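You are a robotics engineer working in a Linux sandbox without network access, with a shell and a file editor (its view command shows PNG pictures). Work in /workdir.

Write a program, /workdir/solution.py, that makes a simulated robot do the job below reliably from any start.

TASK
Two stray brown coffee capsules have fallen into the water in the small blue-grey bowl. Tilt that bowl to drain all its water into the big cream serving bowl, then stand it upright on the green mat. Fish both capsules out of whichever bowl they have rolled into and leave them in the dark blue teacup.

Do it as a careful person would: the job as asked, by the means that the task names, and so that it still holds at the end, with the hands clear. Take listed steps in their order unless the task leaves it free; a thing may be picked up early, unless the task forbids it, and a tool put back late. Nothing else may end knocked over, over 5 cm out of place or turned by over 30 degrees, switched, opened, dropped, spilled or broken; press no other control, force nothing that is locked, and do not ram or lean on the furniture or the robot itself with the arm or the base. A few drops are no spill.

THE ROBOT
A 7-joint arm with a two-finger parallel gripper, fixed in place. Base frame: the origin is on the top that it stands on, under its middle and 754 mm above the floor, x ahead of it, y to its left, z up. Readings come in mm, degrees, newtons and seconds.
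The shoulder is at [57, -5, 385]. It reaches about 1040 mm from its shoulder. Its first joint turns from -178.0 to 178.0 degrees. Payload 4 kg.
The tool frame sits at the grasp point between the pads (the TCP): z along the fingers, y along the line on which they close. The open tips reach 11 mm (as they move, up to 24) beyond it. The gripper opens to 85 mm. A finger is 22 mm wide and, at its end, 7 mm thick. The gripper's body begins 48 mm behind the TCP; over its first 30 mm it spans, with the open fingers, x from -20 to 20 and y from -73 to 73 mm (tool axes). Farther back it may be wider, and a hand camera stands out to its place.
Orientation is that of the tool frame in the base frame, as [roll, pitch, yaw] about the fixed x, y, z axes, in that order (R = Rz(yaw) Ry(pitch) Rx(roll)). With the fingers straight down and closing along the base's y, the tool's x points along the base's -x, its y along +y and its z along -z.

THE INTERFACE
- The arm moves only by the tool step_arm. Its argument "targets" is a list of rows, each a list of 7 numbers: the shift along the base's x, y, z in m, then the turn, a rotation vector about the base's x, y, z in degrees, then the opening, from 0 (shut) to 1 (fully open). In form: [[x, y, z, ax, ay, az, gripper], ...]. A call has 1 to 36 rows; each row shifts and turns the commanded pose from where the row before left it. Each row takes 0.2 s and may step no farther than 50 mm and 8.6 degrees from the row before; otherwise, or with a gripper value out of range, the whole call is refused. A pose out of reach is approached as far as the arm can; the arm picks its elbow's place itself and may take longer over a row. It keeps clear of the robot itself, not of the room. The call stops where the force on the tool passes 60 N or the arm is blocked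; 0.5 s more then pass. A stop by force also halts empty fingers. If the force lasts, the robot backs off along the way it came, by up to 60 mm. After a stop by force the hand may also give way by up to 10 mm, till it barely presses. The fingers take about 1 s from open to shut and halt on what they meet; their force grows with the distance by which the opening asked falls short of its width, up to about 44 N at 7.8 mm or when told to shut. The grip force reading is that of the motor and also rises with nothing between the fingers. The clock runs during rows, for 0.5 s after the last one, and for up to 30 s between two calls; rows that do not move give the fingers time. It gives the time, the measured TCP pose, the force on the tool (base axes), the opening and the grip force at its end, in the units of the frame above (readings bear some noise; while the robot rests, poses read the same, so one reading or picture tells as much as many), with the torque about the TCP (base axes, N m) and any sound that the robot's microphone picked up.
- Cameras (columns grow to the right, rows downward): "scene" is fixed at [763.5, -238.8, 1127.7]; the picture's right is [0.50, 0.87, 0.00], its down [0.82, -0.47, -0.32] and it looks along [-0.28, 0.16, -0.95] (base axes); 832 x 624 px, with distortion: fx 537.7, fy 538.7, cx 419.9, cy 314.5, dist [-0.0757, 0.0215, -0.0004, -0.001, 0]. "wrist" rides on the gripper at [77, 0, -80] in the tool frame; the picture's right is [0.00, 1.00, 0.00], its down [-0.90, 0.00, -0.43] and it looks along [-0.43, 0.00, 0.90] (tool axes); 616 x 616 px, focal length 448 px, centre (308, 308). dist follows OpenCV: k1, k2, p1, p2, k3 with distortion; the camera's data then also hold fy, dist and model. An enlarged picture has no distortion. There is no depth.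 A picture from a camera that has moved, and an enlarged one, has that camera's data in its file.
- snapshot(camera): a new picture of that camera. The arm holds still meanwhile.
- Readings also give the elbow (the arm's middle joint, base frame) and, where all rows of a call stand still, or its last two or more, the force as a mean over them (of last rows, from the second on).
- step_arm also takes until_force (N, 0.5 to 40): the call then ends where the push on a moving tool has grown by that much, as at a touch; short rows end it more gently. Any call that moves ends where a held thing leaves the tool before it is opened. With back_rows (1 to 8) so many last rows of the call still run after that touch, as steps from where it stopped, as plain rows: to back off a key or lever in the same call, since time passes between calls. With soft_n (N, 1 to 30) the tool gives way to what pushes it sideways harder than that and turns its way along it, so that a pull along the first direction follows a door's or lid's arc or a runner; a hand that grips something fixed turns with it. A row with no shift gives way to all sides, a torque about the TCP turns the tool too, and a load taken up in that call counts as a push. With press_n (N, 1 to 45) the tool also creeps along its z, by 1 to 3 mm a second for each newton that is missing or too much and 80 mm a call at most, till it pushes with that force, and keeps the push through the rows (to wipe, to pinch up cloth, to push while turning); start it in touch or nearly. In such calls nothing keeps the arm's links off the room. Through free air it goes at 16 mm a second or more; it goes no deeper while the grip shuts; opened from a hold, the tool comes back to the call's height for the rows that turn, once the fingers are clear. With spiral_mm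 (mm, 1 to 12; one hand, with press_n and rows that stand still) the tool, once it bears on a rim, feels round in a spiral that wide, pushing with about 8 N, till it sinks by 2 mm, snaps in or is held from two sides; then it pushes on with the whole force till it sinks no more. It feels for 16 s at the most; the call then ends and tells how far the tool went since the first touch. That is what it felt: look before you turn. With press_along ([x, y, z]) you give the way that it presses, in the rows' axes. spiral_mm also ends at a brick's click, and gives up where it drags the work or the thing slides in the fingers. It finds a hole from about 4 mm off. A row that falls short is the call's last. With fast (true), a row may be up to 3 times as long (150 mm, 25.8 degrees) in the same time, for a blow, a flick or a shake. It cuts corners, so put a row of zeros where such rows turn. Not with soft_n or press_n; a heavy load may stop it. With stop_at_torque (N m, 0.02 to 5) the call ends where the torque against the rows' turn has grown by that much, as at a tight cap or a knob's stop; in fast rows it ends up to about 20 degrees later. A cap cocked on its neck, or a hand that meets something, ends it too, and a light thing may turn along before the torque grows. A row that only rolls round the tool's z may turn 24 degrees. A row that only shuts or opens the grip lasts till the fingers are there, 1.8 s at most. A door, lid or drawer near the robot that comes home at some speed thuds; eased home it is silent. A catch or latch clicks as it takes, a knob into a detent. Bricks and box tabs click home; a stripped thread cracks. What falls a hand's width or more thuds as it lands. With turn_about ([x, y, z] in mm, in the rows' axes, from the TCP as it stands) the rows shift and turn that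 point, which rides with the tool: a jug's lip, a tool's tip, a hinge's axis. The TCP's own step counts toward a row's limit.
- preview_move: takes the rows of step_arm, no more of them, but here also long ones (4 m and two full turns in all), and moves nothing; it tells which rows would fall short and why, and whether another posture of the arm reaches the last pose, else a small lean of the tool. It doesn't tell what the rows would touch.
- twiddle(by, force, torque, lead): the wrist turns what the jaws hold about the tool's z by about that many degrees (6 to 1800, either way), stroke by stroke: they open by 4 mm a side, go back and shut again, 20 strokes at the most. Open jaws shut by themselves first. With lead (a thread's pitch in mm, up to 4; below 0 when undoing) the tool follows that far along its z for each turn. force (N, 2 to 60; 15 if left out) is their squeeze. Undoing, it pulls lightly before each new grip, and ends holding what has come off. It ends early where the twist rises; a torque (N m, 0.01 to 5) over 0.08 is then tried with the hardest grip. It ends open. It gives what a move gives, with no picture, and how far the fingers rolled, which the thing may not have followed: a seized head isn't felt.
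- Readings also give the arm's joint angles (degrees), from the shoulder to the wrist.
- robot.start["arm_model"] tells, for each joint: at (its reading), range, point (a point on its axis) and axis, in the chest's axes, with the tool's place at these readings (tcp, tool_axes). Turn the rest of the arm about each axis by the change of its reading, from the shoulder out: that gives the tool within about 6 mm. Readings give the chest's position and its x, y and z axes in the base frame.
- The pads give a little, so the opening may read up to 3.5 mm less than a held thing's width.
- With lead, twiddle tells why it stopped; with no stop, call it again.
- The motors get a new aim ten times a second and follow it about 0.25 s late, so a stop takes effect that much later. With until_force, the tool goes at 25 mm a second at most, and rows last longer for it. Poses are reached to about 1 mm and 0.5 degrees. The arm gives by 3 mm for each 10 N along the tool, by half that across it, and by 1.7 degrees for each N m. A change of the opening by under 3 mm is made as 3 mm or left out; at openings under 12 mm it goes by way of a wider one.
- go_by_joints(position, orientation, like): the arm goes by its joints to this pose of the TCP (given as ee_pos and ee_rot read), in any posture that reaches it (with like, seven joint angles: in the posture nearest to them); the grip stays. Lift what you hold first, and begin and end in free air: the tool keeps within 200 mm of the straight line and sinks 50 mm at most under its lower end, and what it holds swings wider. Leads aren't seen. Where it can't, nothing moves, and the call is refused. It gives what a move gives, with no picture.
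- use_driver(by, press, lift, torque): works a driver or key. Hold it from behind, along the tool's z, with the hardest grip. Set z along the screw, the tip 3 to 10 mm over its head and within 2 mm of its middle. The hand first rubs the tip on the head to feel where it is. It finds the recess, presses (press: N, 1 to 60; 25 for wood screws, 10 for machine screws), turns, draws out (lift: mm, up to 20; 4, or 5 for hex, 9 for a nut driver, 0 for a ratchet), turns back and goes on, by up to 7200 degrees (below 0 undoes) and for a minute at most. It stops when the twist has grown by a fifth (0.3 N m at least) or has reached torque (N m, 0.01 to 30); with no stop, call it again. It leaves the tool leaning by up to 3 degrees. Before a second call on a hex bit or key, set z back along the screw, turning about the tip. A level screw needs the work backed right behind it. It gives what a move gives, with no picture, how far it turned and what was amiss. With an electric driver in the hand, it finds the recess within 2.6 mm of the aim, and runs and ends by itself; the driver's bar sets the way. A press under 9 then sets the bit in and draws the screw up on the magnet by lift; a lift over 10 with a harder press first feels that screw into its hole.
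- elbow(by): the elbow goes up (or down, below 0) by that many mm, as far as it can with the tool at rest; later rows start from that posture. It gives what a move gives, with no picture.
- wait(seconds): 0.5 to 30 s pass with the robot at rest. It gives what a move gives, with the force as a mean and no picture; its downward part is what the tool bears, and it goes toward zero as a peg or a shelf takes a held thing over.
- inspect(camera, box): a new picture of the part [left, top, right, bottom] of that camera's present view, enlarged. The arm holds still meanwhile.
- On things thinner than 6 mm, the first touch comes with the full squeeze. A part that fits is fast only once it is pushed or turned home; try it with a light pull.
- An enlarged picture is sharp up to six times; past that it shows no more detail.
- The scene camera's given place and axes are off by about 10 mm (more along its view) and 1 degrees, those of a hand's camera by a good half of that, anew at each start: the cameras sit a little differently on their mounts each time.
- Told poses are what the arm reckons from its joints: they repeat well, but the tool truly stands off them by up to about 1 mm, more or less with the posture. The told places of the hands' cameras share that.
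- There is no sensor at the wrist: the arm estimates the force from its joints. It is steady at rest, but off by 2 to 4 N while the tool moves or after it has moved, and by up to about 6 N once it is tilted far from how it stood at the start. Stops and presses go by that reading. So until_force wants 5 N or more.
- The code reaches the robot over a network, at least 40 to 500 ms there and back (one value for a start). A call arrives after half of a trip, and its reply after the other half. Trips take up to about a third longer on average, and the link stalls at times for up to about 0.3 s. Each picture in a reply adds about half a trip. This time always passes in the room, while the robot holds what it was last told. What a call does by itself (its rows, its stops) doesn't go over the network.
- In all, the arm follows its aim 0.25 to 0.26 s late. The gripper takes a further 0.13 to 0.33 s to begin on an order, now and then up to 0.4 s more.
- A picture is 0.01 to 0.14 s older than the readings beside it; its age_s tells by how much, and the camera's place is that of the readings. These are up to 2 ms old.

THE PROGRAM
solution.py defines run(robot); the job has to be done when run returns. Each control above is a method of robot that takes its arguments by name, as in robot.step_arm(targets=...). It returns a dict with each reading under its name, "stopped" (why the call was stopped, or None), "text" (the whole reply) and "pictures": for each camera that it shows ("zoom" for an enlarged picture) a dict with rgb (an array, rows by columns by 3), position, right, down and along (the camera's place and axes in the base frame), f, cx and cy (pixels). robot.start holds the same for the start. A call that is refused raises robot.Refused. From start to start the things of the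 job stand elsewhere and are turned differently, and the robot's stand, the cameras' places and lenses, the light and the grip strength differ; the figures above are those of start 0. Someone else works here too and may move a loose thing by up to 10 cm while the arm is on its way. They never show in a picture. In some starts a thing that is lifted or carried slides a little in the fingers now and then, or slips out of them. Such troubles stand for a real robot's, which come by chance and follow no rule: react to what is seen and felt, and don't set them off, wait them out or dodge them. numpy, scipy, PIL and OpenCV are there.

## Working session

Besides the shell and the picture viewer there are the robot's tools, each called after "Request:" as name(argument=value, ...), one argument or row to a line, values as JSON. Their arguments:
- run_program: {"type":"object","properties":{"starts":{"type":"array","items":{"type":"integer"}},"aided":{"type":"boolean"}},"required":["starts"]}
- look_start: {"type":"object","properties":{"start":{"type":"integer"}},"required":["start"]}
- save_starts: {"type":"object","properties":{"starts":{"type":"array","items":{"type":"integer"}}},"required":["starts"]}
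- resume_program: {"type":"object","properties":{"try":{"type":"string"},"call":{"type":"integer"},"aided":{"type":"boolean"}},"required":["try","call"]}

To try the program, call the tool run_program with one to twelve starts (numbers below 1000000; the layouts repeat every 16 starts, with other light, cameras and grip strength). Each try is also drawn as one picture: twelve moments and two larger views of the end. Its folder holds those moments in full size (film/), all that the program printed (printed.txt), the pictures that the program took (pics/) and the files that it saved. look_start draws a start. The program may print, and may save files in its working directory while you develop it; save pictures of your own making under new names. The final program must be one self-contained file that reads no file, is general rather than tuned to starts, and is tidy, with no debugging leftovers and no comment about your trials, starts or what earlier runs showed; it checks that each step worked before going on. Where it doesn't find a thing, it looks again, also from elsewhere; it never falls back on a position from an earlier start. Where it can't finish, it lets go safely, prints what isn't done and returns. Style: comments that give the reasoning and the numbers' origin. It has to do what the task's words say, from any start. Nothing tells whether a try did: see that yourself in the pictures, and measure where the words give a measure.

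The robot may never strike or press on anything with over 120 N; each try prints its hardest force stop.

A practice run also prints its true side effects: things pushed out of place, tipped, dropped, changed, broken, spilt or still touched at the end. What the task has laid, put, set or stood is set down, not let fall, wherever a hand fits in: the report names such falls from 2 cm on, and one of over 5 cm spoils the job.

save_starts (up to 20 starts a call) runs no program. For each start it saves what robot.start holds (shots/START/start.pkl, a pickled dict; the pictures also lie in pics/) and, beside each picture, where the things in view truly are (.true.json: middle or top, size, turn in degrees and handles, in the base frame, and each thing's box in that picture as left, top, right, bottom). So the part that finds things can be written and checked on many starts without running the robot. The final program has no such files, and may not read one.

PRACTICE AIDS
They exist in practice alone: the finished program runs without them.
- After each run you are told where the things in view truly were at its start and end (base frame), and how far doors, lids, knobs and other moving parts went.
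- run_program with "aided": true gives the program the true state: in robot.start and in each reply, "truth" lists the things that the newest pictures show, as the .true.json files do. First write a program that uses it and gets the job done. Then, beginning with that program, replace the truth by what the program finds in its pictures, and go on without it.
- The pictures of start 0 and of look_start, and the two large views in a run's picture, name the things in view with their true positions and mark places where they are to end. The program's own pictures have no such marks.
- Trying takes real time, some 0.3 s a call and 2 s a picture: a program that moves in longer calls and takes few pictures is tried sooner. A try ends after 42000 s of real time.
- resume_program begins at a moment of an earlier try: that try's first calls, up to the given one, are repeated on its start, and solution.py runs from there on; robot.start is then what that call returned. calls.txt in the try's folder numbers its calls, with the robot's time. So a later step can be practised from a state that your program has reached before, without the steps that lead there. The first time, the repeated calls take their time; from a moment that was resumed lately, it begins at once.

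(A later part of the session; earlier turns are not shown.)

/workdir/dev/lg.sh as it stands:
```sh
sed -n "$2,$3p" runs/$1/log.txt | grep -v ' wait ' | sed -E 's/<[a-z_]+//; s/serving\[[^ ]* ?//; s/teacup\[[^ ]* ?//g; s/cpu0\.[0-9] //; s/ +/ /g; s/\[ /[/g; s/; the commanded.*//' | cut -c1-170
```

Request:
resume_program(
  try="013_start2",
  call=61,
  aided=true,
)

```text
start 2: the program ran to its end; ended at 289 s after 104 calls; force stops 0; side effects: none; picture: runs/018_start2/film.png
truly, at the start (base frame, mm): washing-up bowl middle [462.0, -27.0, 22.0], turned -3.0 degrees; serving bowl middle [912.0, -68.0, 42.0], turned -107.0 degrees; table mat top [342.0, 230.0, -2.0], turned -3.0 degrees; coffee capsule middle [481.0, -29.0, 23.0], turned -26.0 degrees; teacup middle [784.0, 174.0, 23.0], turned -71.0 degrees; coffee capsule middle [441.0, -26.0, 23.0], turned -23.0 degrees; clip jar clasp middle [397.0, 405.0, 55.0], turned to 0.0 degrees (shut 0.0, open 140.0); clip jar lid middle [400.0, 453.0, 57.0], turned to -0.0 degrees (shut 0.0, open 215.0); wine glass middle [262.0, 405.0, 71.0], turned -3.0 degrees; water jug middle [571.0, 452.0, 97.0], turned -13.0 degrees; wine glass middle [278.0, 500.0, 71.0], turned -3.0 degrees; clip jar middle [400.0, 453.0, 21.0], turned 87.0 degrees; teacup middle [551.0, 298.0, 23.0], turned -33.0 degrees; table mat middle [342.0, 230.0, -5.0], turned -3.0 degrees
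truly, at the end (base frame, mm): washing-up bowl middle [342.0, 230.0, 28.0], turned -90.0 degrees; serving bowl middle [912.0, -68.0, 42.0], turned -107.0 degrees; table mat top [342.0, 230.0, -2.0], turned -3.0 degrees; coffee capsule middle [785.0, 184.0, 14.0], turned 142.0 degrees; teacup middle [784.0, 174.0, 23.0], turned -70.0 degrees; coffee capsule middle [770.0, 168.0, 36.0], turned 80.0 degrees
truly, parts that move: clip jar clasp turns from 0 (shut) to 140 (open) degrees: 0 at the start, 0 to 0 on the way, 0 at the end; clip jar lid turns from 0 (shut) to 215 (open) degrees: -0 at the start, -0 to -0 on the way, -0 at the end
While putting both capsules into the teacup: the capsule drifted to where the hand had no room.
```

```bash
cd /workdir; sh dev/lg.sh 018_start2 1 104 | grep "reach_for\|take_c\|put_in" | sed -E 's/washing\[[^ ]* ?//; s/ q\[[^]]*\]//'
```

```text
23 reach_for cpu4.0 step 10 t164 [883. -60.3 180.1] [-176 -34 -12] F[2.2 -0.1 0.1] ask62 w61.9 f0.0 
24 reach_for step 2 t165 [883. -59.9 113.4] [-175 -34 -12] F[0.3 1.6 -0.3] ask62 w61.9 f0.1 
25 reach_for PIC#7 wrist coffee [928,-78,23]/56 coffee [878,-115,23]/55
26 reach_for step 5 t168 [893.3 -77.5 69.1] [-175 -34 -12] F[-0.7 0.7 0. ] ask62 w62.3 f0.1 
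27 reach_for PIC#8 wrist coffee [923,-74,23]/56 coffee [876,-112,23]/54
28 reach_for step 4 t171 [913.1 -76.1 29.5] [-175 -34 -12] F[0.7 0.4 1.4] ask62 w62.3 f0.0 
29 reach_for PIC#9 wrist coffee [924,-70,23]/56 coffee [878,-102,23]/53
30 reach_for step 1 t172 [910.8 -72.6 32.1] [-176 -34 -12] F[1. 0.1 2.3] ask62 w62.3 f0.1 
31 take_capsule step 1 t173 [910.7 -71.7 31.1] [-176 -34 -12] F[1.3 0.2 1.4] ask26 w40.2 f42.9 
32 take_capsule step 4 t176 [859.3 -67.8 105.1] [-176 -34 -12] F[1.1 0. 1. ] ask26 w40.2 f43.0 
33 put_in_cup step 4 t177 [859.1 -67.5 180.3] [-176 -34 -12] F[0.4 -0.3 0.8] ask26 w40.2 f42.7 
34 put_in_cup step 11 t180 [745.7 174.4 204.4] [180 -2 14] F[0.9 1.2 -0.1] ask26 w40.2 f43.0 
35 put_in_cup PIC#10 wrist coffee [753,174,191]/82 coffee [901,-96,23]/55
36 put_in_cup step 4 t183 [776.5 182.6 119.5] [-180 -8 14] F[0.1 -0.3 0.1] ask26 w40.2 f43.0 
37 put_in_cup step 5 t186 [776.4 182.4 60.9] [-180 -8 14] F[2.6 0.1 0.2] ask26 w40.2 f42.7 
38 put_in_cup step 1 t187 [776.3 182.4 60.9] [-180 -8 14] F[2.7 0.4 0.2] ask45 w45.5 f0.1 
39 put_in_cup step 6 t189 [776.1 182.3 131. ] [-180 -8 14] F[0.1 0.7 -2.7] ask45 w45.5 f0.0 
59 reach_for cpu1.9 step 10 t220 [857.5 -85.7 203.3] [-180 -20 -6] F[0.2 -0.5 -1.2] ask62 w62.3 f0.1 
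60 reach_for step 10 t222 [857.7 -85.9 180.8] [154 -6 60] F[1.3 1.1 -1.5] ask62 w62.3 f0.1 
61 reach_for step 2 t224 [858.1 -85.4 124.3] [154 -6 60] F[0.8 -0.1 0.9] ask62 w62.3 f0.0 
62 reach_for PIC#17 wrist coffee [785,183,14]/78 coffee [950,-75,23]/55
75 reach_for cpu1.3 step 7 t241 [873.4 -35.4 180.1] [-173 -36 -34] F[-0.5 -1.1 0.6] ask62 w62.3 f0.1 
76 reach_for step 2 t242 [873.4 -35.7 110.9] [-173 -36 -34] F[0.7 -1.3 -0.2] ask62 w62.3 f0.1 
77 reach_for PIC#21 wrist coffee [785,183,14]/78 coffee [931,-83,23]/57
78 reach_for step 6 t246 [894.5 -70.9 66.4] [-173 -35 -34] F[0.4 1.6 0.7] ask62 w62.3 f0.0 
79 reach_for PIC#22 wrist coffee [785,183,14]/78 coffee [936,-76,23]/55
80 reach_for step 4 t248 [924.4 -72.4 31. ] [-173 -35 -34] F[-0.3 -1.8 -0.7] ask62 w62.3 f0.1 
81 reach_for PIC#23 wrist coffee [785,183,14]/78 coffee [932,-85,23]/56
82 reach_for step 1 t250 [922.2 -83.5 31.7] [-173 -35 -34] F[0.2 -0.4 -0.7] ask62 w62.3 f0.0 
83 take_capsule step 1 t252 [922.4 -82.4 31.8] [-173 -35 -34] F[0.1 -0.6 -0.8] ask26 w33.9 f26.0 
84 take_capsule step 4 t253 [871.9 -62.9 104. ] [-173 -35 -34] F[1.4 0.3 0.6] ask26 w33.9 f26.0 
85 put_in_cup step 4 t255 [871.9 -62.3 180. ] [-173 -35 -34] F[0.7 -0.2 -0.3] ask26 w33.9 f25.4 
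86 put_in_cup step 12 t258 [748.7 172.5 202.9] [-180 -2 14] F[1.4 2.1 -1.2] ask26 w33.9 f25.5 
87 put_in_cup PIC#24 wrist coffee [785,183,14]/78 coffee [748,171,193]/90
88 put_in_cup step 7 t262 [777.1 179.2 119.2] [174 -10 45] F[0.9 0.2 0.5] ask26 w33.9 f25.6 
89 put_in_cup step 6 t265 [777.7 179.3 59.8] [174 -10 45] F[0.4 0.5 1. ] ask26 w33.9 f25.1 
90 put_in_cup step 1 t266 [776.9 178.7 58.4] [174 -10 45] F[-0.2 1. -0.8] ask39 w39.2 f0.1 
91 put_in_cup step 6 t268 [777.4 178.9 129.1] [174 -10 45] F[0.6 -0.1 -0.3] ask39 w39.2 f0.1 
```

```bash
cd /workdir && cat dev/mk.sh && wc -l src/*.py && cat src/10_base.py src/20_rims.py
```

```text
cd /workdir; cat src/*.py $@ > solution.py; python3 -c "import solution"
  235 src/10_base.py
  152 src/20_rims.py
  205 src/25_capsules.py
   96 src/28_hand.py
   96 src/30_hold.py
  125 src/40_arm.py
  354 src/50_job.py
 1263 total
"""Drain the small bowl into the serving bowl, stand it on the mat, and put both
coffee capsules into the blue teacup.

The scene camera finds the things roughly. The hand camera measures them, after it
has been calibrated on the rims themselves. The small bowl is pinched by its wall
and tilted about its lip. Each capsule is fitted with a model in three pictures, taken
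with a hand pose that clears the bowl, and lowered into the cup. Lengths are in mm,
angles in degrees and forces in N, in the base frame unless said otherwise.
"""
from contextlib import suppress
from dataclasses import dataclass, replace
from functools import cache, cached_property
from itertools import product

import cv2
import numpy as np
from scipy import ndimage, optimize
from scipy.spatial.transform import Rotation

# ---------------------------------------------------------------- the robot
SHOULDER = np.array([60.0, 0.0, 385.0])
WRIST_TO_TCP = 309.5        # from the arm model
# Shoulder to wrist is 735 with the arm straight and 243 with the elbow folded.
# Near either end the arm tracks badly, so poses are planned within these bounds.
STRETCH_MIN, STRETCH_MAX = 285.0, 715.0
OPEN_WIDTH = 85.0
CAMERA_IN_TOOL = np.array([77.0, 0.0, -80.0])
# A line of sight (tool axes) a little above the picture's middle, clear of the fingers.
SIGHT_IN_TOOL = np.array([-0.36, 0.0, 0.933])
PAST_THE_LOAD = np.array([30.0, 0.0, 150.0])    # a held capsule hides no part of a cup there
# Fingers down and the camera on the far side: the last joint is then at mid-range.
HAND_DOWN = np.diag([1.0, -1.0, -1.0])
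UP = np.array([0.0, 0.0, 1.0])


# ---------------------------------------------------------------- the things
@dataclass(frozen=True)
class Kind:
    """A round vessel: the outside as measured in pictures, the inside by touch."""
    name: str
    radius: float       # of the rim's bright edge
    height: float       # of that edge over the foot
    inside: tuple       # (radius, height) along the inner surface, from middle to rim
    levels: tuple       # the range of heights at which a capsule's middle may come to rest in it

    @cached_property
    def gap_map(self):
        """Signed distance from the china by height (rows) and radius (columns), in 1 mm
        cells. All between the inner surface and the table counts as china."""
        z, r = np.mgrid[:300, :300]
        radii, heights = np.array(self.inside).T
        solid = (z <= np.interp(r, radii, heights)) & (r <= self.radius + 1) | (z == 0)
        return np.where(solid, 1 - ndimage.distance_transform_edt(solid),
                        ndimage.distance_transform_edt(~solid))


SMALL = Kind("small bowl", 85.0, 59.5, ((0, 6), (56, 6), (70, 21), (79, 61)), (19, 50))
SERVING = Kind("serving bowl", 124.6, 100.0,
               ((0, 8), (52, 8), (83, 33), (95, 45), (108, 66), (119, 100)), (27, 39))
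CUP = Kind("blue teacup", 43.1, 62.0,
           ((0, 7), (20, 7), (27, 16), (33, 28), (37, 40), (39.5, 62)), (19, 62))
MAT_SIZE, MAT_THICKNESS = np.array([290.0, 215.0]), 6.0
GLASS_HEIGHT = 160.0        # wine glasses are the tallest things near the arm's ways
TABLE_GUESS = -5.0          # the robot's foot is a few mm over the top; measured later
WORK_AREA = (np.array([100.0, -400.0]), np.array([1150.0, 600.0]))   # what the arm reaches


@dataclass(frozen=True)
class Vessel:
    kind: Kind
    foot: np.ndarray    # the middle of its underside

    @property
    def rim(self):
        return self.foot + UP * self.kind.height

    def around(self, margin):
        return self.foot[:2] - margin, self.foot[:2] + margin

    def distance(self, points):
        """How far points are from it or from what it stands on; below 0 inside."""
        local = points - self.foot
        return ndimage.map_coordinates(self.kind.gap_map, [local[..., 2], norm(local[..., :2])],
                                       order=1, mode="nearest") + np.minimum(local[..., 2], 0)


@dataclass(frozen=True)
class Surroundings:
    """Room kept for whatever stands round the mat, since glass hardly shows in pictures."""
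    mat: np.ndarray

    def distance(self, points):
        local = points - self.mat
        return np.maximum(MAT_SIZE[0] / 2 - norm(local[..., :2]), local[..., 2] - GLASS_HEIGHT)


class Unfinished(Exception):
    """The job cannot go on; the text says why."""


class Mishap(Unfinished):
    """A step went wrong in a way that a new look and a new attempt may mend."""


class Dropped(Mishap):
    """The held thing has left the hand."""


class Lost(Mishap):
    """A vessel has to be looked for anew."""


# ---------------------------------------------------------------- geometry
def turn(axis, degrees):
    return Rotation.from_euler(axis, degrees, degrees=True).as_matrix()


def norm(v):
    return np.linalg.norm(v, axis=-1)


def heading(v):
    return np.degrees(np.arctan2(v[1], v[0]))


def flat(degrees):
    """Level unit vectors with the given headings."""
    a = np.radians(degrees)
    return np.stack([np.cos(a), np.sin(a), np.zeros_like(a)], axis=-1)


def angle_between(a, b):
    return np.degrees(np.arccos(np.clip(a @ b, -1, 1)))


def twist_between(start, end):
    return Rotation.from_matrix(end @ start.T).as_rotvec(degrees=True)


def shoulder_to_wrist(tcp, rot):
    return tcp - WRIST_TO_TCP * rot[:, 2] - SHOULDER


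def in_reach(tcp, rot):
    return STRETCH_MIN <= norm(shoulder_to_wrist(tcp, rot)) <= STRETCH_MAX


def within_reach(place, rot, offset=np.zeros(3)):
    """The pose that puts a point of the tool at a place, leant only as far as reach demands."""
    sideways = flat(heading(place - SHOULDER) - 90)
    for lean in sorted(range(-40, 61, 2), key=abs):
        leant = Rotation.from_rotvec(lean * sideways, degrees=True).as_matrix() @ rot
        if in_reach(place - leant @ offset, leant):
            return place - leant @ offset, leant
    raise Unfinished("a place is out of reach")


def hand_at(place, lean, roll):
    """Tool axes over a place: fingers leaning away from the robot, rolled about their line."""
    return turn("z", heading(place - SHOULDER)) @ turn("y", -lean) @ turn("z", roll) @ HAND_DOWN


def level_grid(low, high, z, pitch):
    """Points of a level plane; rows run along y and columns along x."""
    x, y = np.meshgrid(np.arange(low[0], high[0], pitch), np.arange(low[1], high[1], pitch))
    return np.stack([x, y, np.full_like(x, z)], axis=-1)


# ---------------------------------------------------------------- pictures
class View:
    """A picture with its camera. The columns of axes are right, down and along."""

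    def __init__(self, camera, picture, mount_error):
        self.camera = camera
        self.picture = picture
        self.rgb = cv2.GaussianBlur(np.asarray(picture["rgb"], np.float32), (0, 0), 0.7)
        self.position, self.axes = self.mounted(mount_error)
        self.calibrated = mount_error.any()
        self.focal = np.array([picture["f"], picture.get("fy", picture["f"])])
        self.centre = np.array([picture["cx"], picture["cy"]]) - 0.5    # as array indices
        self.distortion = picture.get("dist")

    def mounted(self, error):
        """The told place and axes, corrected by a shift and a turn in the camera's axes."""
        axes = np.column_stack([self.picture[k] for k in ("right", "down", "along")])
        return (self.picture["position"] + axes @ error[:3],
                axes @ Rotation.from_rotvec(error[3:], degrees=True).as_matrix())

    def project(self, points):
        local = (points - self.position) @ self.axes
        xy = np.clip(local[..., :2] / np.maximum(local[..., 2:], 1.0), -3, 3)
        if self.distortion is not None:
            k1, k2, p1, p2, k3 = self.distortion
            x, y = xy[..., 0], xy[..., 1]
            r2 = x * x + y * y
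            gain = 1 + r2 * (k1 + r2 * (k2 + r2 * k3))
            xy = np.stack([x * gain + 2 * p1 * x * y + p2 * (r2 + 2 * x * x),
                           y * gain + 2 * p2 * x * y + p1 * (r2 + 2 * y * y)], axis=-1)
        return xy * self.focal + self.centre

    def pixel_size(self, point):
        return norm(point - self.position) / self.focal[0]

    def sample(self, layer, points):
        """A picture-sized layer's values at a 2-D array of points; NaN outside the picture."""
        pixels = self.project(points).astype(np.float32)
        return cv2.remap(layer.astype(np.float32), pixels, None, cv2.INTER_LINEAR,
                         borderMode=cv2.BORDER_CONSTANT, borderValue=(np.nan,) * 4)

    @cached_property
    def whiteness(self):
        """China is bright in all colours; wood, mat, napkin and blue glaze each lack one.
        The root evens out edges in light and in shade."""
        return np.sqrt(self.rgb.min(axis=2) + 4)

    @cached_property
    def green(self):
        red, green, blue = np.moveaxis(self.rgb, 2, 0)
        return (green > 1.12 * red + 1) & (green > 1.25 * blue + 2)

    @cached_property
    def paleness(self):
        """Green over red: about 0.9 on china, in light or shade, and 0.45 on a capsule."""
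        return (self.rgb[..., 1] + 2) / (self.rgb[..., 0] + 2)


def best_fit(score, bounds, population=15, rounds=50):
    """The parameters within bounds that score highest; score takes one set in each row."""
    result = optimize.differential_evolution(
        lambda x: -score(x.T), bounds, popsize=population, maxiter=rounds, tol=1e-3, seed=0,
        strategy="randtobest1bin", recombination=0.9, vectorized=True, updating="deferred",
        polish=False)
    return result.x, -result.fun


# ---------------------------------------------------------------- finding rims and the mat
RIM_SPOKES = flat(np.arange(0.0, 360.0, 3.0))
GLARE = 0.65                # pixels by which blur moves a bright edge outward


@dataclass
class Sighting:
    """A rim as one picture shows it."""
    view: View
    vessel: Vessel
    radius: float
    points: np.ndarray      # edge points that lie on the fitted circle

    @property
    def share(self):
        return len(self.points) / len(RIM_SPOKES)


def edge_points(view, centre, spokes, radius, slack):
    """On each spoke, the sharpest outward fall of whiteness within slack of the radius."""
    step = 0.25
    radii = np.arange(radius - slack - 1, radius + slack + 1 + step, step)
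    profile = view.sample(view.whiteness, centre + spokes[:, None] * radii[:, None])
    pixel = view.pixel_size(centre)
    fall = -ndimage.gaussian_filter1d(profile, 0.5 * pixel / step, order=1, mode="nearest")
    fall = np.where(np.isnan(profile).any(axis=1, keepdims=True), 0, fall) * pixel / step
    best = fall.argmax(axis=1)
    # Grain gives falls of up to 0.15 a pixel; a peak at the window's end is no peak.
    good = (fall.max(axis=1) > 0.2) & (best > 1) & (best < len(radii) - 2)
    return (centre + spokes * radii[best, None])[good]


def trace_rim(view, vessel, radius):
    """Fits a level circle to the rim edge near a guess that is good to about 3 mm."""
    circle = np.array([*vessel.rim[:2], radius])
    pixel = view.pixel_size(vessel.rim)
    # Hand-thrown rims are round to about 1 mm.
    tolerance = 1.0 + 0.4 * pixel
    for slack in (3 + pixel, 1 + pixel):
        points = edge_points(view, np.array([*circle[:2], vessel.rim[2]]), RIM_SPOKES,
                             circle[2], slack)
        if len(points) < 12:
            return Sighting(view, vessel, radius, points[:0])
        fit = optimize.least_squares(lambda c: norm(points[:, :2] - c[:2]) - c[2], circle,
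                                     loss="cauchy", f_scale=tolerance / 2)
        circle = fit.x
    found = replace(vessel, foot=np.array([*circle[:2], vessel.foot[2]]))
    return Sighting(view, found, circle[2], points[np.abs(fit.fun) < tolerance])


def rims_in(view, kind, floor, area, least_share):
    """Circles of this kind's size, bright inside, with their middle in the area and at least
    that share of their edge seen. The best seen comes first."""
    low, high = area
    pitch = 2.0
    border = pitch * np.ceil((kind.radius * 1.05 + 5) / pitch)
    grid = level_grid(low - border, high + border, floor + kind.height, pitch)
    plan = cv2.GaussianBlur(view.sample(view.whiteness, grid), (5, 5), 0.8)
    gy, gx = np.nan_to_num(np.gradient(plan))
    # Faint and strong edges vote nearly alike, so shadows do not matter.
    strength = np.hypot(gx, gy) / (np.hypot(gx, gy) + 0.25)
    direction = np.arctan2(-gy, -gx)
    n = int(border / pitch)
    y, x = np.mgrid[-n:n + 1, -n:n + 1] * pitch
    # The camera's height error makes a rim look up to 6 % larger or smaller.
    radii = kind.radius * np.array([0.95, 0.975, 1.0, 1.025, 1.05])
    votes = []
    for radius in radii:
        ring = np.exp(-0.5 * ((np.hypot(x, y) - radius) / 1.2) ** 2)
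        ring /= 2 * ring.sum()
        # Two harmonics of the angle between edge and ring: only well aligned edges count.
        votes.append(sum(cv2.filter2D(strength * wave(k * direction), -1,
                                      ring * wave(k * np.arctan2(y, x)))
                         for k in (1, 3) for wave in (np.cos, np.sin))[n:-n, n:-n])
    best, size = np.max(votes, axis=0), np.argmax(votes, axis=0)
    rows, columns = np.nonzero((best == ndimage.maximum_filter(best, 11)) & (best > 0.12))
    order = np.argsort(-best[rows, columns])[:10]
    found = [trace_rim(view, Vessel(kind, np.array([*grid[r + n, c + n, :2], floor])),
                       radii[size[r, c]]) for r, c in zip(rows[order], columns[order])]
    tolerance = 1.5 + kind.radius * (0.02 if view.calibrated else 0.06)
    found = [s for s in found if s.share >= least_share and abs(s.radius - kind.radius) < tolerance]
    return sorted(found, key=lambda s: -s.share)


def blue_area(view, vessel):
    """Square mm of blue glaze seen round a rim, out to where a handle would end."""
    radii = vessel.kind.radius + np.arange(-5, 30)
    colours = view.sample(view.rgb, vessel.rim + RIM_SPOKES[:, None] * radii[:, None])
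    # The white lip tells the colour cast of lamp and camera.
    white = np.nanmedian(colours[:, :4], axis=(0, 1)) + 1
    if white[2] < 0.4 * white[0] + 10:      # too brown or dark for china
        return 0.0
    red, _, blue = np.moveaxis(colours * white[0] / white, 2, 0)
    return np.sum((blue > 1.6 * red + 10) * radii) * 2 * np.pi / len(RIM_SPOKES)


def find_vessel(view, kind, floor, area=WORK_AREA, least_share=0.45):
    """The best sighting of this kind, or None. Chance edges make up to 0.4 of a circle."""
    found = rims_in(view, kind, floor, area, least_share)
    if kind is CUP:
        # The other cup, the jug and the sugar bowl are as wide, but have no blue on them.
        blue = [blue_area(view, s.vessel) for s in found]
        found = [s for s, b in zip(found, blue) if b > max(30, 0.6 * max(blue))]
    return found[0] if found else None


def find_mat(view, table):
    """The middle of the mat's top, or None if its whole extent does not show."""
    pitch = 2.0
    grid = level_grid(WORK_AREA[0] - 100, WORK_AREA[1], table + MAT_THICKNESS, pitch)
    green = ndimage.binary_opening(view.sample(view.green, grid) > 0.5, iterations=2)
    # Closing bridges the pale line that runs round the mat.
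    labels, count = ndimage.label(ndimage.binary_closing(green, iterations=3))
    if count == 0:
        return None
    largest = 1 + np.argmax(np.bincount(labels.ravel())[1:])
    middle, size, _ = cv2.minAreaRect(grid[labels == largest][:, :2].astype(np.float32))
    if np.abs(np.sort(size)[::-1] - MAT_SIZE).max() > 20:
        return None
    return np.array([*middle, table + MAT_THICKNESS])


# ---------------------------------------------------------------- calibrating the cameras
def calibrate(sightings):
    """Fits both cameras' mounts, the table's height and the rims' places to all sightings.

    The mounts are off by up to 15 mm, too much for a capsule. Rims seen from several
    hand poses agree only for the right mount. Returns the mounts' errors by camera, the
    table's height, and each sighting's misfit.
    """
    cameras = ("wrist", "scene")
    guesses = {s.vessel.kind: s.vessel.foot[:2] for s in sightings}
    kinds = list(guesses)
    # The stated errors of the mounts: three shifts and three turns for each camera.
    spread = np.repeat([6.0, 0.6, 12.0, 1.0], 3)

    def misfits(x):
        for s in sightings:
            view, kind = s.view, s.vessel.kind
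            position, axes = view.mounted(x[:12].reshape(2, 6)[cameras.index(view.camera)])
            rays = (s.points - view.position) @ view.axes @ axes.T
            rays *= (x[12] + kind.height - position[2]) / rays[:, 2:]
            middle = x[13:].reshape(-1, 2)[kinds.index(kind)]
            glare = GLARE * norm(rays) / view.focal[0]
            yield norm((position + rays)[:, :2] - middle) - kind.radius - glare

    start = np.concatenate([np.zeros(12), [TABLE_GUESS], *guesses.values()])
    x = optimize.least_squares(lambda x: np.concatenate([*misfits(x), 3 * x[:12] / spread]),
                               start).x
    return (dict(zip(cameras, x[:12].reshape(2, 6))), x[12],
            [np.sqrt(np.mean(m ** 2)) for m in misfits(x)])
```

```bash
cd /workdir && cat src/25_capsules.py src/28_hand.py src/30_hold.py src/40_arm.py
```

```text
# ---------------------------------------------------------------- finding capsules
# A capsule is a cone 27 long with a thin flange at its wide end, shut by a pale foil.
HALF_LENGTH, NARROW_RADIUS, WIDE_RADIUS = 13.5, 11.8, 15.0
FLANGE_RADIUS, FOIL_RADIUS = 18.5, 16.0
LEAST_BROWN = 100.0         # square mm; foil up it shows only a ring, 270 if sharp
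LOOK_DISTANCE = 270.0       # from there the hand camera just takes in the serving bowl
# Ranges of the axis' angle from upright. Foil up and foil down look too unlike for one
# search to get from one to the other. It floats at 55 and lies at 65.
ANY_TILT, ON_ITS_SIDE = ((0, 35), (35, 90), (90, 145), (145, 180)), ((50, 70),)
PATCH_PITCH = 1.5
PATCH = np.array([uv for uv in product(np.arange(-24, 25, PATCH_PITCH), repeat=2)
                  if np.hypot(*uv) < 25], np.float32)       # covers a capsule at any angle


def capsule_edges(centres, axes):
    """For each pose, points round the flange and round the narrow end: what it rests on."""
    first = np.cross(axes, [0.01, 0.02, 1.0])
    first /= norm(first)[:, None]
    ring = RIM_SPOKES[::10, :2] @ np.stack([first, np.cross(axes, first)], axis=1)
    end = HALF_LENGTH * axes[:, None]
    return centres[:, None] + np.hstack([end + FLANGE_RADIUS * ring, NARROW_RADIUS * ring - end])


@dataclass(frozen=True, eq=False)
class Capsule:
    centre: np.ndarray
    axis: np.ndarray        # toward the foil

    @property
    def edges(self):
        return capsule_edges(self.centre[None], self.axis[None])[0]

    def distance(self, points):
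        """Roughly how far points are from its surface; below 0 inside."""
        along = (points - self.centre) @ self.axis
        across = norm(points - self.centre - along[..., None] * self.axis)
        radius = np.interp(along, [-HALF_LENGTH, 9, HALF_LENGTH],
                           [NARROW_RADIUS, WIDE_RADIUS, FLANGE_RADIUS])
        return np.maximum(np.abs(along) - HALF_LENGTH, across - radius)


@cache
def capsule_looks():
    """For each whole degree between axis and line of sight, over PATCH (first coordinate
    toward the foil): the distance outside the outline, and how brown it is (0 to 1)."""
    angle = np.radians(np.arange(181))[:, None]
    facing, sine = np.cos(angle), np.sin(angle) + 1e-6
    u, v = PATCH.T

    def outside_disc(at, radius):
        """The distance from the ellipse that a cross-section of the capsule shows."""
        squash = np.maximum(np.abs(facing), 0.04)
        w = (u - at * sine) / squash
        r = np.hypot(w, v) + 1e-6
        radius = radius / (1 - at * facing / LOOK_DISTANCE)     # the nearer end looks larger
        return (r - radius) * r / np.maximum(np.hypot(w / squash, v), r)

    at = np.clip(u / sine, -HALF_LENGTH, HALF_LENGTH)
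    body = outside_disc(at, np.interp(at, [-HALF_LENGTH, HALF_LENGTH],
                                      [NARROW_RADIUS, WIDE_RADIUS]))
    outside = np.minimum(body, outside_disc(HALF_LENGTH, FLANGE_RADIUS))
    foil = np.clip(0.5 - outside_disc(HALF_LENGTH, FOIL_RADIUS) / PATCH_PITCH, 0, 1)
    brown = np.clip(0.5 - outside / PATCH_PITCH, 0, 1) - foil * (facing > 0.04)
    return outside.astype(np.float32), brown.astype(np.float32)


def capsule_patches(view, centres, axes):
    """For each pose: the pixels of PATCH, and its two rows of capsule_looks."""
    sight = view.position - centres
    sight /= norm(sight)[:, None]
    facing = np.sum(axes * sight, axis=1)
    lengthwise = axes - facing[:, None] * sight
    lengthwise /= norm(lengthwise)[:, None] + 1e-9
    middle = view.project(centres)[:, None]
    steps = np.stack([lengthwise, np.cross(sight, lengthwise)], axis=1)
    pixels = middle + PATCH @ (view.project(centres[:, None] + steps) - middle)
    angle = np.round(np.degrees(np.arccos(np.clip(facing, -1, 1)))).astype(int)
    outside, brown = capsule_looks()
    return pixels.astype(np.float32), outside[angle], brown[angle]


def brown_evidence(view, vessel):
    """For each pixel in a vessel's opening: from 1 (capsule) to -1 (china). Elsewhere 0."""
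    rim = view.project(vessel.rim + RIM_SPOKES * (vessel.kind.radius - 4))
    opening = cv2.fillPoly(np.zeros_like(view.paleness), [np.round(rim).astype(np.int32)], 1) > 0
    if not opening.any():
        return np.zeros_like(view.paleness)
    # Shade makes cream china a little browner, so compare with the china close by.
    china = opening & (view.paleness > 0.8 * np.percentile(view.paleness[opening], 80))
    spread = 15 / view.pixel_size(vessel.foot)
    near = (cv2.GaussianBlur(view.paleness * china, (0, 0), spread)
            / (cv2.GaussianBlur(china.astype(np.float32), (0, 0), spread) + 1e-6))
    least = np.where(view.rgb[..., 0] > 245, -0.4, -1)      # glare may hide the colour
    return (np.clip((0.84 * near - view.paleness) / 0.08, least, 1) * opening).astype(np.float32)


def depth_in_brown(view, evidence, points):
    """How deep each of a 2-D array of points looks to lie in a brown patch or a foil's ring."""
    pixel = view.pixel_size(points.mean(axis=(0, 1)))
    labels, _ = ndimage.label(evidence > 0)
    brown = (np.bincount(labels.ravel())[labels] * pixel ** 2 > 15) & (labels > 0)  # no specks
    if not brown.any():
        return np.zeros(points.shape[:2])
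    grown = ndimage.distance_transform_edt(~brown) * pixel < FLANGE_RADIUS
    depth = np.maximum(ndimage.distance_transform_edt(grown) * pixel - FLANGE_RADIUS, 0)
    return np.nan_to_num(view.sample(depth, points))


def fit_capsule(views, evidence, near, vessel, span=13, tilts=ANY_TILT):
    """The capsule near a point that explains most evidence, and that area (square mm)."""
    def axes_of(x):
        tilt = np.radians(x[:, 4:])
        return flat(x[:, 3]) * np.sin(tilt) + UP * np.cos(tilt)

    def score(x):
        centres, axes, total = x[:, :3], axes_of(x), 0.0
        for view, layer in zip(views, evidence):
            pixels, outside, brown = capsule_patches(view, centres, axes)
            seen = cv2.remap(layer, pixels, None, cv2.INTER_LINEAR)
            # Brown on the foil or just outside the outline speaks against the pose.
            stray = (np.clip(3 - outside, 0, 1) - brown) * np.maximum(seen, 0)
            total = total + np.sum(brown * seen - 0.3 * stray, axis=1)
        sunk = np.maximum(-2 - vessel.distance(capsule_edges(centres, axes)).min(axis=1), 0)
        return total * PATCH_PITCH ** 2 / len(views) - 40 * sunk

    box = [(c - span, c + span) for c in near[:2]] + [vessel.foot[2] + np.array(vessel.kind.levels)]
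    x, area = max((best_fit(score, box + [(-200, 200), tilt], 14, 50) for tilt in tilts),
                  key=lambda fit: fit[1])
    return Capsule(x[:3], axes_of(x[None])[0]), area


def without_capsule(views, evidence, capsule):
    """The evidence with what this capsule covers made neutral."""
    rest = []
    for view, layer in zip(views, evidence):
        pixels, outside, _ = capsule_patches(view, capsule.centre[None], capsule.axis[None])
        hull = cv2.convexHull(np.round(pixels[outside < 1.5]).astype(np.int32))
        rest.append(cv2.fillConvexPoly(layer.copy(), hull, 0))
    return rest


def capsules_in(views, vessel, most):
    """Up to so many capsules that lie or float in a vessel."""
    lowest, highest = vessel.foot[2] + np.array(vessel.kind.levels)
    places = np.vstack([level_grid(*vessel.around(vessel.kind.radius - 10), z, 2.0)
                        for z in np.arange(lowest + 2, highest + 8, 4)])    # its top shows most
    evidence = [brown_evidence(view, vessel) for view in views]
    capsules, rest = [], evidence
    for _ in range(most + 2):
        # A capsule's middle is a place that lies deep in brown in all views.
        depth = np.mean([depth_in_brown(*pair, places) for pair in zip(views, rest)], axis=0)
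        if len(capsules) == most or depth.max() < 2:
            break
        capsule, area = fit_capsule(views, rest, places.reshape(-1, 3)[depth.argmax()], vessel)
        if area > LEAST_BROWN:
            capsules.append(capsule)
        rest = without_capsule(views, rest, capsule)
    if len(capsules) == 2 and norm(capsules[0].centre - capsules[1].centre) < 50:
        # Neighbours merge in the pictures: fit each again with the other one left out.
        for i in (0, 1):
            rest = without_capsule(views, evidence, capsules[1 - i])
            capsules[i] = fit_capsule(views, rest, capsules[i].centre, vessel)[0]
    return capsules


def count_capsules(views, cup):
    """Two in the cup lie too close for the model, but the area of their outline tells: 640 to
    1150 square mm for one, as it lies or stands, and 1450 or more for two."""
    grid = level_grid(*cup.around(60), cup.foot[2] + 28, 1.0)
    area = np.mean([np.sum(depth_in_brown(view, brown_evidence(view, cup), grid) > 0.5)
                    for view in views])
    return int(np.searchsorted([300, 1300], area))


def lies_there(view, vessel, capsule):
    """Whether a picture is brown where the capsule should be. Shifted by a third of its
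    width, 9 or so, it gives a mean evidence of 0.3."""
    pixels, _, brown = capsule_patches(view, capsule.centre[None], capsule.axis[None])
    seen = cv2.remap(brown_evidence(view, vessel), pixels, None, cv2.INTER_LINEAR)
    return np.average(seen, weights=brown) > 0.3


def track_capsule(view, vessel, capsule):
    """A floating capsule's new pose, by a search that is quick, for it drifts on meanwhile."""
    found, area = fit_capsule([view], [brown_evidence(view, vessel)], capsule.centre, vessel,
                              35, ON_ITS_SIDE)
    return found if area > LEAST_BROWN else capsule


def new_patches(before, after, table):
    """The middles of capsule-sized patches in which two scene pictures differ. On brown wood
    its colour hardly tells a capsule, but the change does."""
    pitch = 2.0
    grid = level_grid(*WORK_AREA, table + HALF_LENGTH, pitch)
    change = cv2.GaussianBlur(np.sqrt(after.rgb + 4) - np.sqrt(before.rgb + 4), (0, 0), 1)
    # Grain changes the root of the brightness by up to 0.3.
    changed = after.sample(np.abs(change).max(axis=2), grid) > 0.6
    changed = ndimage.binary_fill_holes(ndimage.binary_closing(changed, iterations=2))
    labels, count = ndimage.label(ndimage.binary_opening(changed, iterations=4))
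    patches = [grid[labels == label] for label in range(1, count + 1)]
    # A capsule covers 750 to 1100 square mm, and its shadow as much again at the most.
    return [p.mean(axis=0) for p in patches if 500 < len(p) * pitch ** 2 < 2400]


# ---------------------------------------------------------------- room for the hand
def tip_reach(width):
    """How far the tips stand beyond the TCP: 24 shut and 11 open, swinging on 57 mm links."""
    return np.sqrt(57 ** 2 - (width / 2 - 5.5) ** 2) - 33


@cache
def hand_points(width):
    """Points that fill the hand at this opening (tool frame), as measured in pictures of it."""
    half, tip = width / 2, tip_reach(width)
    finger = [((-11, 11), (half, half + 7), (tip - 38, tip)),               # pad
              ((-8, 8), (half + 7, half + 13), (tip - 42, tip - 7)),        # its back
              ((-18, 18), (half, half + 15), (tip - 52, tip - 40)),         # knuckle
              ((-14, 14), (half + 15, half + 31), (tip - 70, tip - 45))]    # link
    body = [((-20, 20), (0, 73), (-90, -48)), ((-38, 38), (0, 42), (-160, -80)),
            ((60, 100), (0, 22), (-115, -78)), ((-54, -32), (0, 17), (-120, -82))]
    points = np.array([p for boxes, pitch in ((finger, 8), (body, 20)) for box in boxes
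                       for p in product(*(np.linspace(a, b, 1 + int(np.ceil((b - a) / pitch)))
                                          for a, b in box))])
    return np.vstack([points, points * [1, -1, 1]])


def gap(things, points):
    return min((thing.distance(points).min() for thing in things), default=np.inf)


def grasp_postures(capsule, tried):
    """Tool axes for a capsule with their costs, best first. A cost of 3 weighs as much as a
    mm of missing room. It is best not to shut again along a line that was tried in vain."""
    angles = np.array(list(product(range(-20, 56, 5), range(-90, 91, 6), (0, -12, 12))))
    rots = hand_at(capsule.centre, angles[:, :1], angles[:, 1:2]) @ turn("x", angles[:, 2:])
    closing = rots[:, :, 1]
    # Across the cone is the surest hold, end to end the next; aslant it may pop out.
    slant = np.abs(90 - angle_between(closing, capsule.axis))
    costs = (np.minimum(slant, 105 - slant) ** 2 / 30 + np.abs(angles) @ [0.2, 0.02, 0.2]
             + sum(8 * (closing @ line) ** 8 for line in tried))
    return [(costs[i], rots[i]) for i in np.argsort(costs)]


def plan_grasp(capsule, postures, fixed, loose):
    """Tool pose and opening to take a capsule, or None. The hand must clear the fixed things
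    and should clear the loose ones."""
    best, best_cost = None, np.inf
    coming = {opening: np.vstack([hand_points(opening) - back * UP for back in (0, 20, 45)])
              for opening in (62, 54, 46)}
    for posture, rot in postures:
        # Beside the flange the pads lie on the body, which makes the hand narrower in the cup.
        # With the flange on top they meet it early, and need not go so deep.
        axis = capsule.axis @ rot
        aim = np.array([-3 * axis[0], 0, 6 * min(axis[2], 0) - tip_reach(30)])
        # How far the tips pass the capsule's middle, and how far off-centre they may be:
        # the pads are 22 wide, and the narrowest opening clears the flange by 4.5.
        for depth, ahead, aside in product((13, 10, 7, 4), (0, -5, 5), (0, -4, 4)):
            place = posture + (13 - depth) ** 2 / 6 + 2 * abs(ahead) + 0.8 * abs(aside)
            if place >= best_cost:
                continue
            tcp = capsule.centre + rot @ (aim + [ahead, aside, depth])
            shut = tcp + hand_points(28) @ rot.T
            if not in_reach(tcp, rot) or (room_shut := gap(fixed, shut)) <= 1:
                continue
            place += 1.5 * max(1 - gap(loose, shut), 0)
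            for opening, points in coming.items():
                points = tcp + points @ rot.T
                room = min(gap(fixed, points), room_shut)
                cost = (place + (62 - opening) ** 2 / 60 + 3 * max(4 - room, 0)
                        + 3 * max(3 - gap(loose, points), 0))
                if room > 1 and cost < best_cost:
                    best, best_cost = (tcp, rot, opening), cost
    return best


def plan_release(held, opening, cup, fixed, inside):
    """The tool pose that brings a held capsule (tool frame) lowest in the cup on a way straight
    down, with the opened hand clear of the fixed things and of the capsules inside."""
    best, best_cost = None, np.inf
    hand = hand_points(round(opening))
    flange, end = np.split(held.edges, 2)
    load = np.vstack([hand, flange, end, (flange + end) / 2])
    # A capsule reaches 23 from its middle and may sit 8 off in the fingers: only within 6
    # of the cup's middle does it surely miss the rim.
    for lean, roll, aside in product(range(0, 51, 4), range(-90, 91, 30), (0, -6, 6)):
        rot = hand_at(cup.foot, lean, roll)
        posture = 0.1 * lean + 0.03 * abs(roll) + 0.2 * abs(aside)
        base = cup.foot + aside * flat(heading(rot[:, 0])) - rot @ held.centre
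        for height in range(74, 22, -2):
            tcp = base + UP * height
            points = tcp + load @ rot.T
            if gap([cup], points) < 2 or gap(inside, points) < 1 or gap(fixed, points) < 6:
                break
            if height + posture < best_cost and in_reach(tcp, rot):
                best, best_cost = (tcp, rot), height + posture
    if best is None:
        raise Mishap("the hand has no room at the teacup")
    return best


# ---------------------------------------------------------------- holding the small bowl
WALL_OPENING = 34.0         # 14 of play on either side of the wall
CARRY_HEIGHT = 190.0        # of the rim over the table: the foot is 30 over the serving bowl
LOADED_OVERHANG = 640.0     # with the wrist 700 out, the shoulder cannot lift the full bowl
# Rings round the rim, the foot of the wall and the base, from the rim's middle.
BOWL_OUTSIDE = np.vstack([radius * RIM_SPOKES + z * UP for radius, z in
                          ((85, 0), (81, -19), (76, -38), (66, -52), (56, -60), (28, -60))])


@dataclass(frozen=True)
class Hold:
    """The held bowl in the tool frame: its rim's middle, and its axes (x to the lip, z up)."""
    middle: np.ndarray
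    axes: np.ndarray

    def tool_pose(self, middle, axes):
        rot = axes @ self.axes.T
        return middle - rot @ self.middle, rot


def planned_hold():
    """The wall pinched a quarter turn from the lip, so that no water runs over the hand and
    the camera ends up on top. The wall leans by 13.5 and tops out 81 from the middle. The
    tips go 38 down it, nearly all of its straight part, against the water's leverage."""
    rot = turn("z", 180) @ turn("x", -13.5) @ HAND_DOWN
    tcp = np.array([0.0, -81.0, 0.0]) + (38 - tip_reach(5)) * rot[:, 2]
    return Hold(-rot.T @ tcp, rot.T)


def bowl_grasp(bowl, others):
    """The tool pose to take the bowl: on its left as the robot sees it, or as near that as
    there is room. Its near side is too close to the base for the wrist."""
    for swing in sorted(range(-100, 41, 10), key=abs):
        way = heading(bowl.foot - SHOULDER) + 180 + swing
        tcp, rot = planned_hold().tool_pose(bowl.rim, turn("z", way))
        if (in_reach(tcp, rot) and in_reach(tcp - 70 * rot[:, 2], rot)
                and gap(others, tcp + hand_points(WALL_OPENING) @ rot.T) > 10):
            return tcp, rot
    raise Unfinished("the hand has no room at the small bowl")


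def measure_hold(views, tcp, rot):
    """How the bowl sits now. Between flat pads it can shift two ways and swivel."""
    planned = planned_hold()
    spokes = RIM_SPOKES @ planned.axes.T

    def moved(x):
        swivel = turn("y", x[:, 2:])
        return swivel @ planned.middle + x[:, :2] @ [[1, 0, 0], [0, 0, 1]], swivel

    def score(x):
        middles, swivel = moved(x)
        middles, outward = tcp + middles @ rot.T, spokes @ np.swapaxes(swivel, 1, 2) @ rot.T
        total = 0.0
        for view in views:
            pixel = view.pixel_size(middles[0])
            inner, outer = (view.sample(view.whiteness, middles[:, None] + outward * (
                SMALL.radius + GLARE * pixel + side * (1 + pixel))) for side in (-1, 1))
            total = total + np.nansum(np.tanh(np.maximum(inner - outer, 0) / 4), axis=1)
        # Where the pictures leave it open, prefer the hold as planned.
        return total - np.sum((x / [10, 15, 4]) ** 2, axis=1) ** 0.5 * 2

    x, _ = best_fit(score, [(-20, 20), (-4, 32), (-25, 25)], 60, 40)
    middles, swivel = moved(x[None])
    return Hold(middles[0], swivel[0] @ planned.axes)


def overhang(pose):
    """How far out from the shoulder the wrist stands, on the level."""
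    return norm(shoulder_to_wrist(*pose)[:2])


def pour_pose(hold, serving, tilt, room):
    """The tool pose that holds the lip over the serving bowl at this tilt: as low as keeps
    that much room between the bowls, for a short stream, but not under the big one's rim."""
    outward = heading(serving.foot - SHOULDER)
    # The wrist can stay 150 short of the lip. If that is not enough, pour into the near half.
    nearer = np.clip(norm((serving.foot - SHOULDER)[:2]) - 150 - LOADED_OVERHANG, 0, 65)
    poses = []
    # Pouring to the right and a little toward the robot keeps the wrist at mid-range and
    # off the laid part of the table. Swing from that only as far as the load demands.
    for swing in sorted(range(-30, 61, 3), key=abs):
        way = outward - 115 + swing
        axes = turn("z", way) @ turn("y", tilt)
        # The stream lands about 40 beyond the lip, and so within 70 of the middle.
        lip = serving.rim + (15 - 0.4 * nearer) * flat(way) - nearer * flat(outward)
        middle = lip - SMALL.radius * axes[:, 0]
        while gap([serving], middle + BOWL_OUTSIDE @ axes.T) < room:
            middle += 2 * UP
        poses.append(hold.tool_pose(middle, axes))
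        if overhang(poses[-1]) <= LOADED_OVERHANG:
            break
    pose = min(poses, key=overhang)
    if not in_reach(*pose):
        raise Unfinished("the serving bowl is out of reach")
    return pose


# ---------------------------------------------------------------- the arm
# Paces, as mm and degrees for each row of 0.2 s.
BRISK = (40, 7)             # an empty hand, just under the limits of a row
STEADY = (25, 5)            # with something dry in the hand
GENTLE = (12, 3)            # with water, which stands 20 under the rim, and close to things
POURING = (10, 1.3)
CREEPING = (2.5, 1)         # leaving or meeting a support
TOUCH = 6.0                 # N; the force reading is off by up to 4 on the move
TRAVEL_HEIGHT = GLASS_HEIGHT + 25   # of the TCP over the table, so that the tips are clear


class Arm:
    """The robot's controls in terms of poses, with a watch on what the hand holds."""

    def __init__(self, robot):
        self.robot = robot
        self.reading = robot.start
        self.tcp, self.rot = self.measured_pose()       # as commanded
        self.opening = OPEN_WIDTH
        self.mounts = {"wrist": np.zeros(6), "scene": np.zeros(6)}
        self.trail = []     # the poses since the held thing was taken; empty if there is none

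    def measured_pose(self):
        return np.array(self.reading["ee_pos"], float), turn("xyz", self.reading["ee_rot"])

    @property
    def width(self):
        return self.reading["grip_width"]

    @property
    def gripping(self):
        # Shut on nothing, the motor pushes as well, but the pads meet.
        return self.reading["finger_force"] > 8 and self.width > 2

    def look(self, camera):
        picture = self.robot.snapshot(camera=camera)["pictures"][camera]
        return View(camera, picture, self.mounts[camera])

    def step(self, motion, count, **options):
        """Runs so many equal rows, and tells why they were stopped, if they were."""
        row = [float(x) for x in (*motion, self.opening / OPEN_WIDTH)]
        for done in range(0, count, 36):
            self.reading = self.robot.step_arm(targets=[row] * min(count - done, 36), **options)
            if self.reading["stopped"]:
                self.tcp, self.rot = self.measured_pose()
                break
        return self.reading["stopped"]

    def grip(self, opening):
        self.opening = opening
        self.step(np.zeros(6), 1)

    def hold_on(self):
        self.trail = [(self.tcp, self.rot)]

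    def let_go(self, opening):
        self.trail = []
        self.grip(opening)

    def check_grip(self):
        if self.trail and not self.gripping:
            self.step(np.zeros(6), 2)       # one reading may catch the fingers settling
            if not self.gripping:
                self.trail = []
                raise Dropped("it slipped out of the fingers")

    def move(self, tcp, rot, pace=BRISK, to_touch=False):
        """Goes straight to a pose. With to_touch it ends at a touch, and tells if it did."""
        shift = tcp - self.tcp
        twist = twist_between(self.rot, rot)
        if norm(shift) < 0.5 and norm(twist) < 0.3:
            return False
        count = int(np.ceil(max(norm(shift) / pace[0], norm(twist) / pace[1])))
        self.tcp, self.rot = tcp, rot
        stopped = self.step(np.r_[shift / 1000, twist] / count, count,
                            **({"until_force": TOUCH} if to_touch else {}))
        self.check_grip()
        if stopped and not to_touch:
            raise Mishap(f"the arm was {stopped}")
        # Loaded and far out, the arm lags by up to 10. More is a pose not reached.
        reached, turned = self.measured_pose()
        if norm(reached - self.tcp) > 15 or norm(twist_between(self.rot, turned)) > 4:
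            self.tcp, self.rot = reached, turned
            raise Mishap("the arm fell short of a pose")
        if self.trail:
            self.trail.append((self.tcp, self.rot))
        return bool(stopped)

    def feel(self, tcp, rot, pace=GENTLE):
        return self.move(tcp, rot, pace, to_touch=True)

    def draw_back(self, distance):
        self.move(*within_reach(self.tcp - distance * self.rot[:, 2], self.rot), STEADY)

    def travel(self, tcp, rot, pace=BRISK, height=TRAVEL_HEIGHT):
        """Goes to a pose by way of a height that clears the tableware."""
        height += TABLE_GUESS
        if norm(tcp - self.tcp) > 20 or angle_between(self.rot[:, 0], rot[:, 0]) > 20:
            start, end = (np.array([*p[:2], max(p[2], height)]) for p in (self.tcp, tcp))
            self.move(*within_reach(start, self.rot), pace)
            # The short way round may run the last joint into its stop: turn through mid-range.
            if angle_between(self.rot[:, 0], rot[:, 0]) > 120:
                middle = (start + end) / 2
                self.move(*within_reach(middle, hand_at(middle, 0, 0)), pace)
            self.move(*within_reach(end, rot), pace)
        self.move(tcp, rot, pace)

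    def look_at(self, target, distance, lean=0, roll=0):
        """A picture from the hand, leaning as asked or as nearly so as the arm reaches."""
        self.travel(*within_reach(target, hand_at(target, lean, roll),
                                  CAMERA_IN_TOOL + distance * SIGHT_IN_TOOL))
        self.robot.wait(seconds=0.5)        # the picture is older than the pose beside it
        return self.look("wrist")

    def park(self):
        """High and to the right, out of the scene camera's way, with all joints mid-range."""
        place = SHOULDER + 475 * flat(-44)
        if self.tcp[2] < place[2] - 50:
            self.travel(place, hand_at(place, 0, 0))
        self.reading = self.robot.go_by_joints(
            position=place.tolist(), like=[-44, 20, 0, 85, 0, 75, 0],
            orientation=Rotation.from_matrix(hand_at(place, 0, 0)).as_euler("xyz", True).tolist())
        self.tcp, self.rot = self.measured_pose()
```

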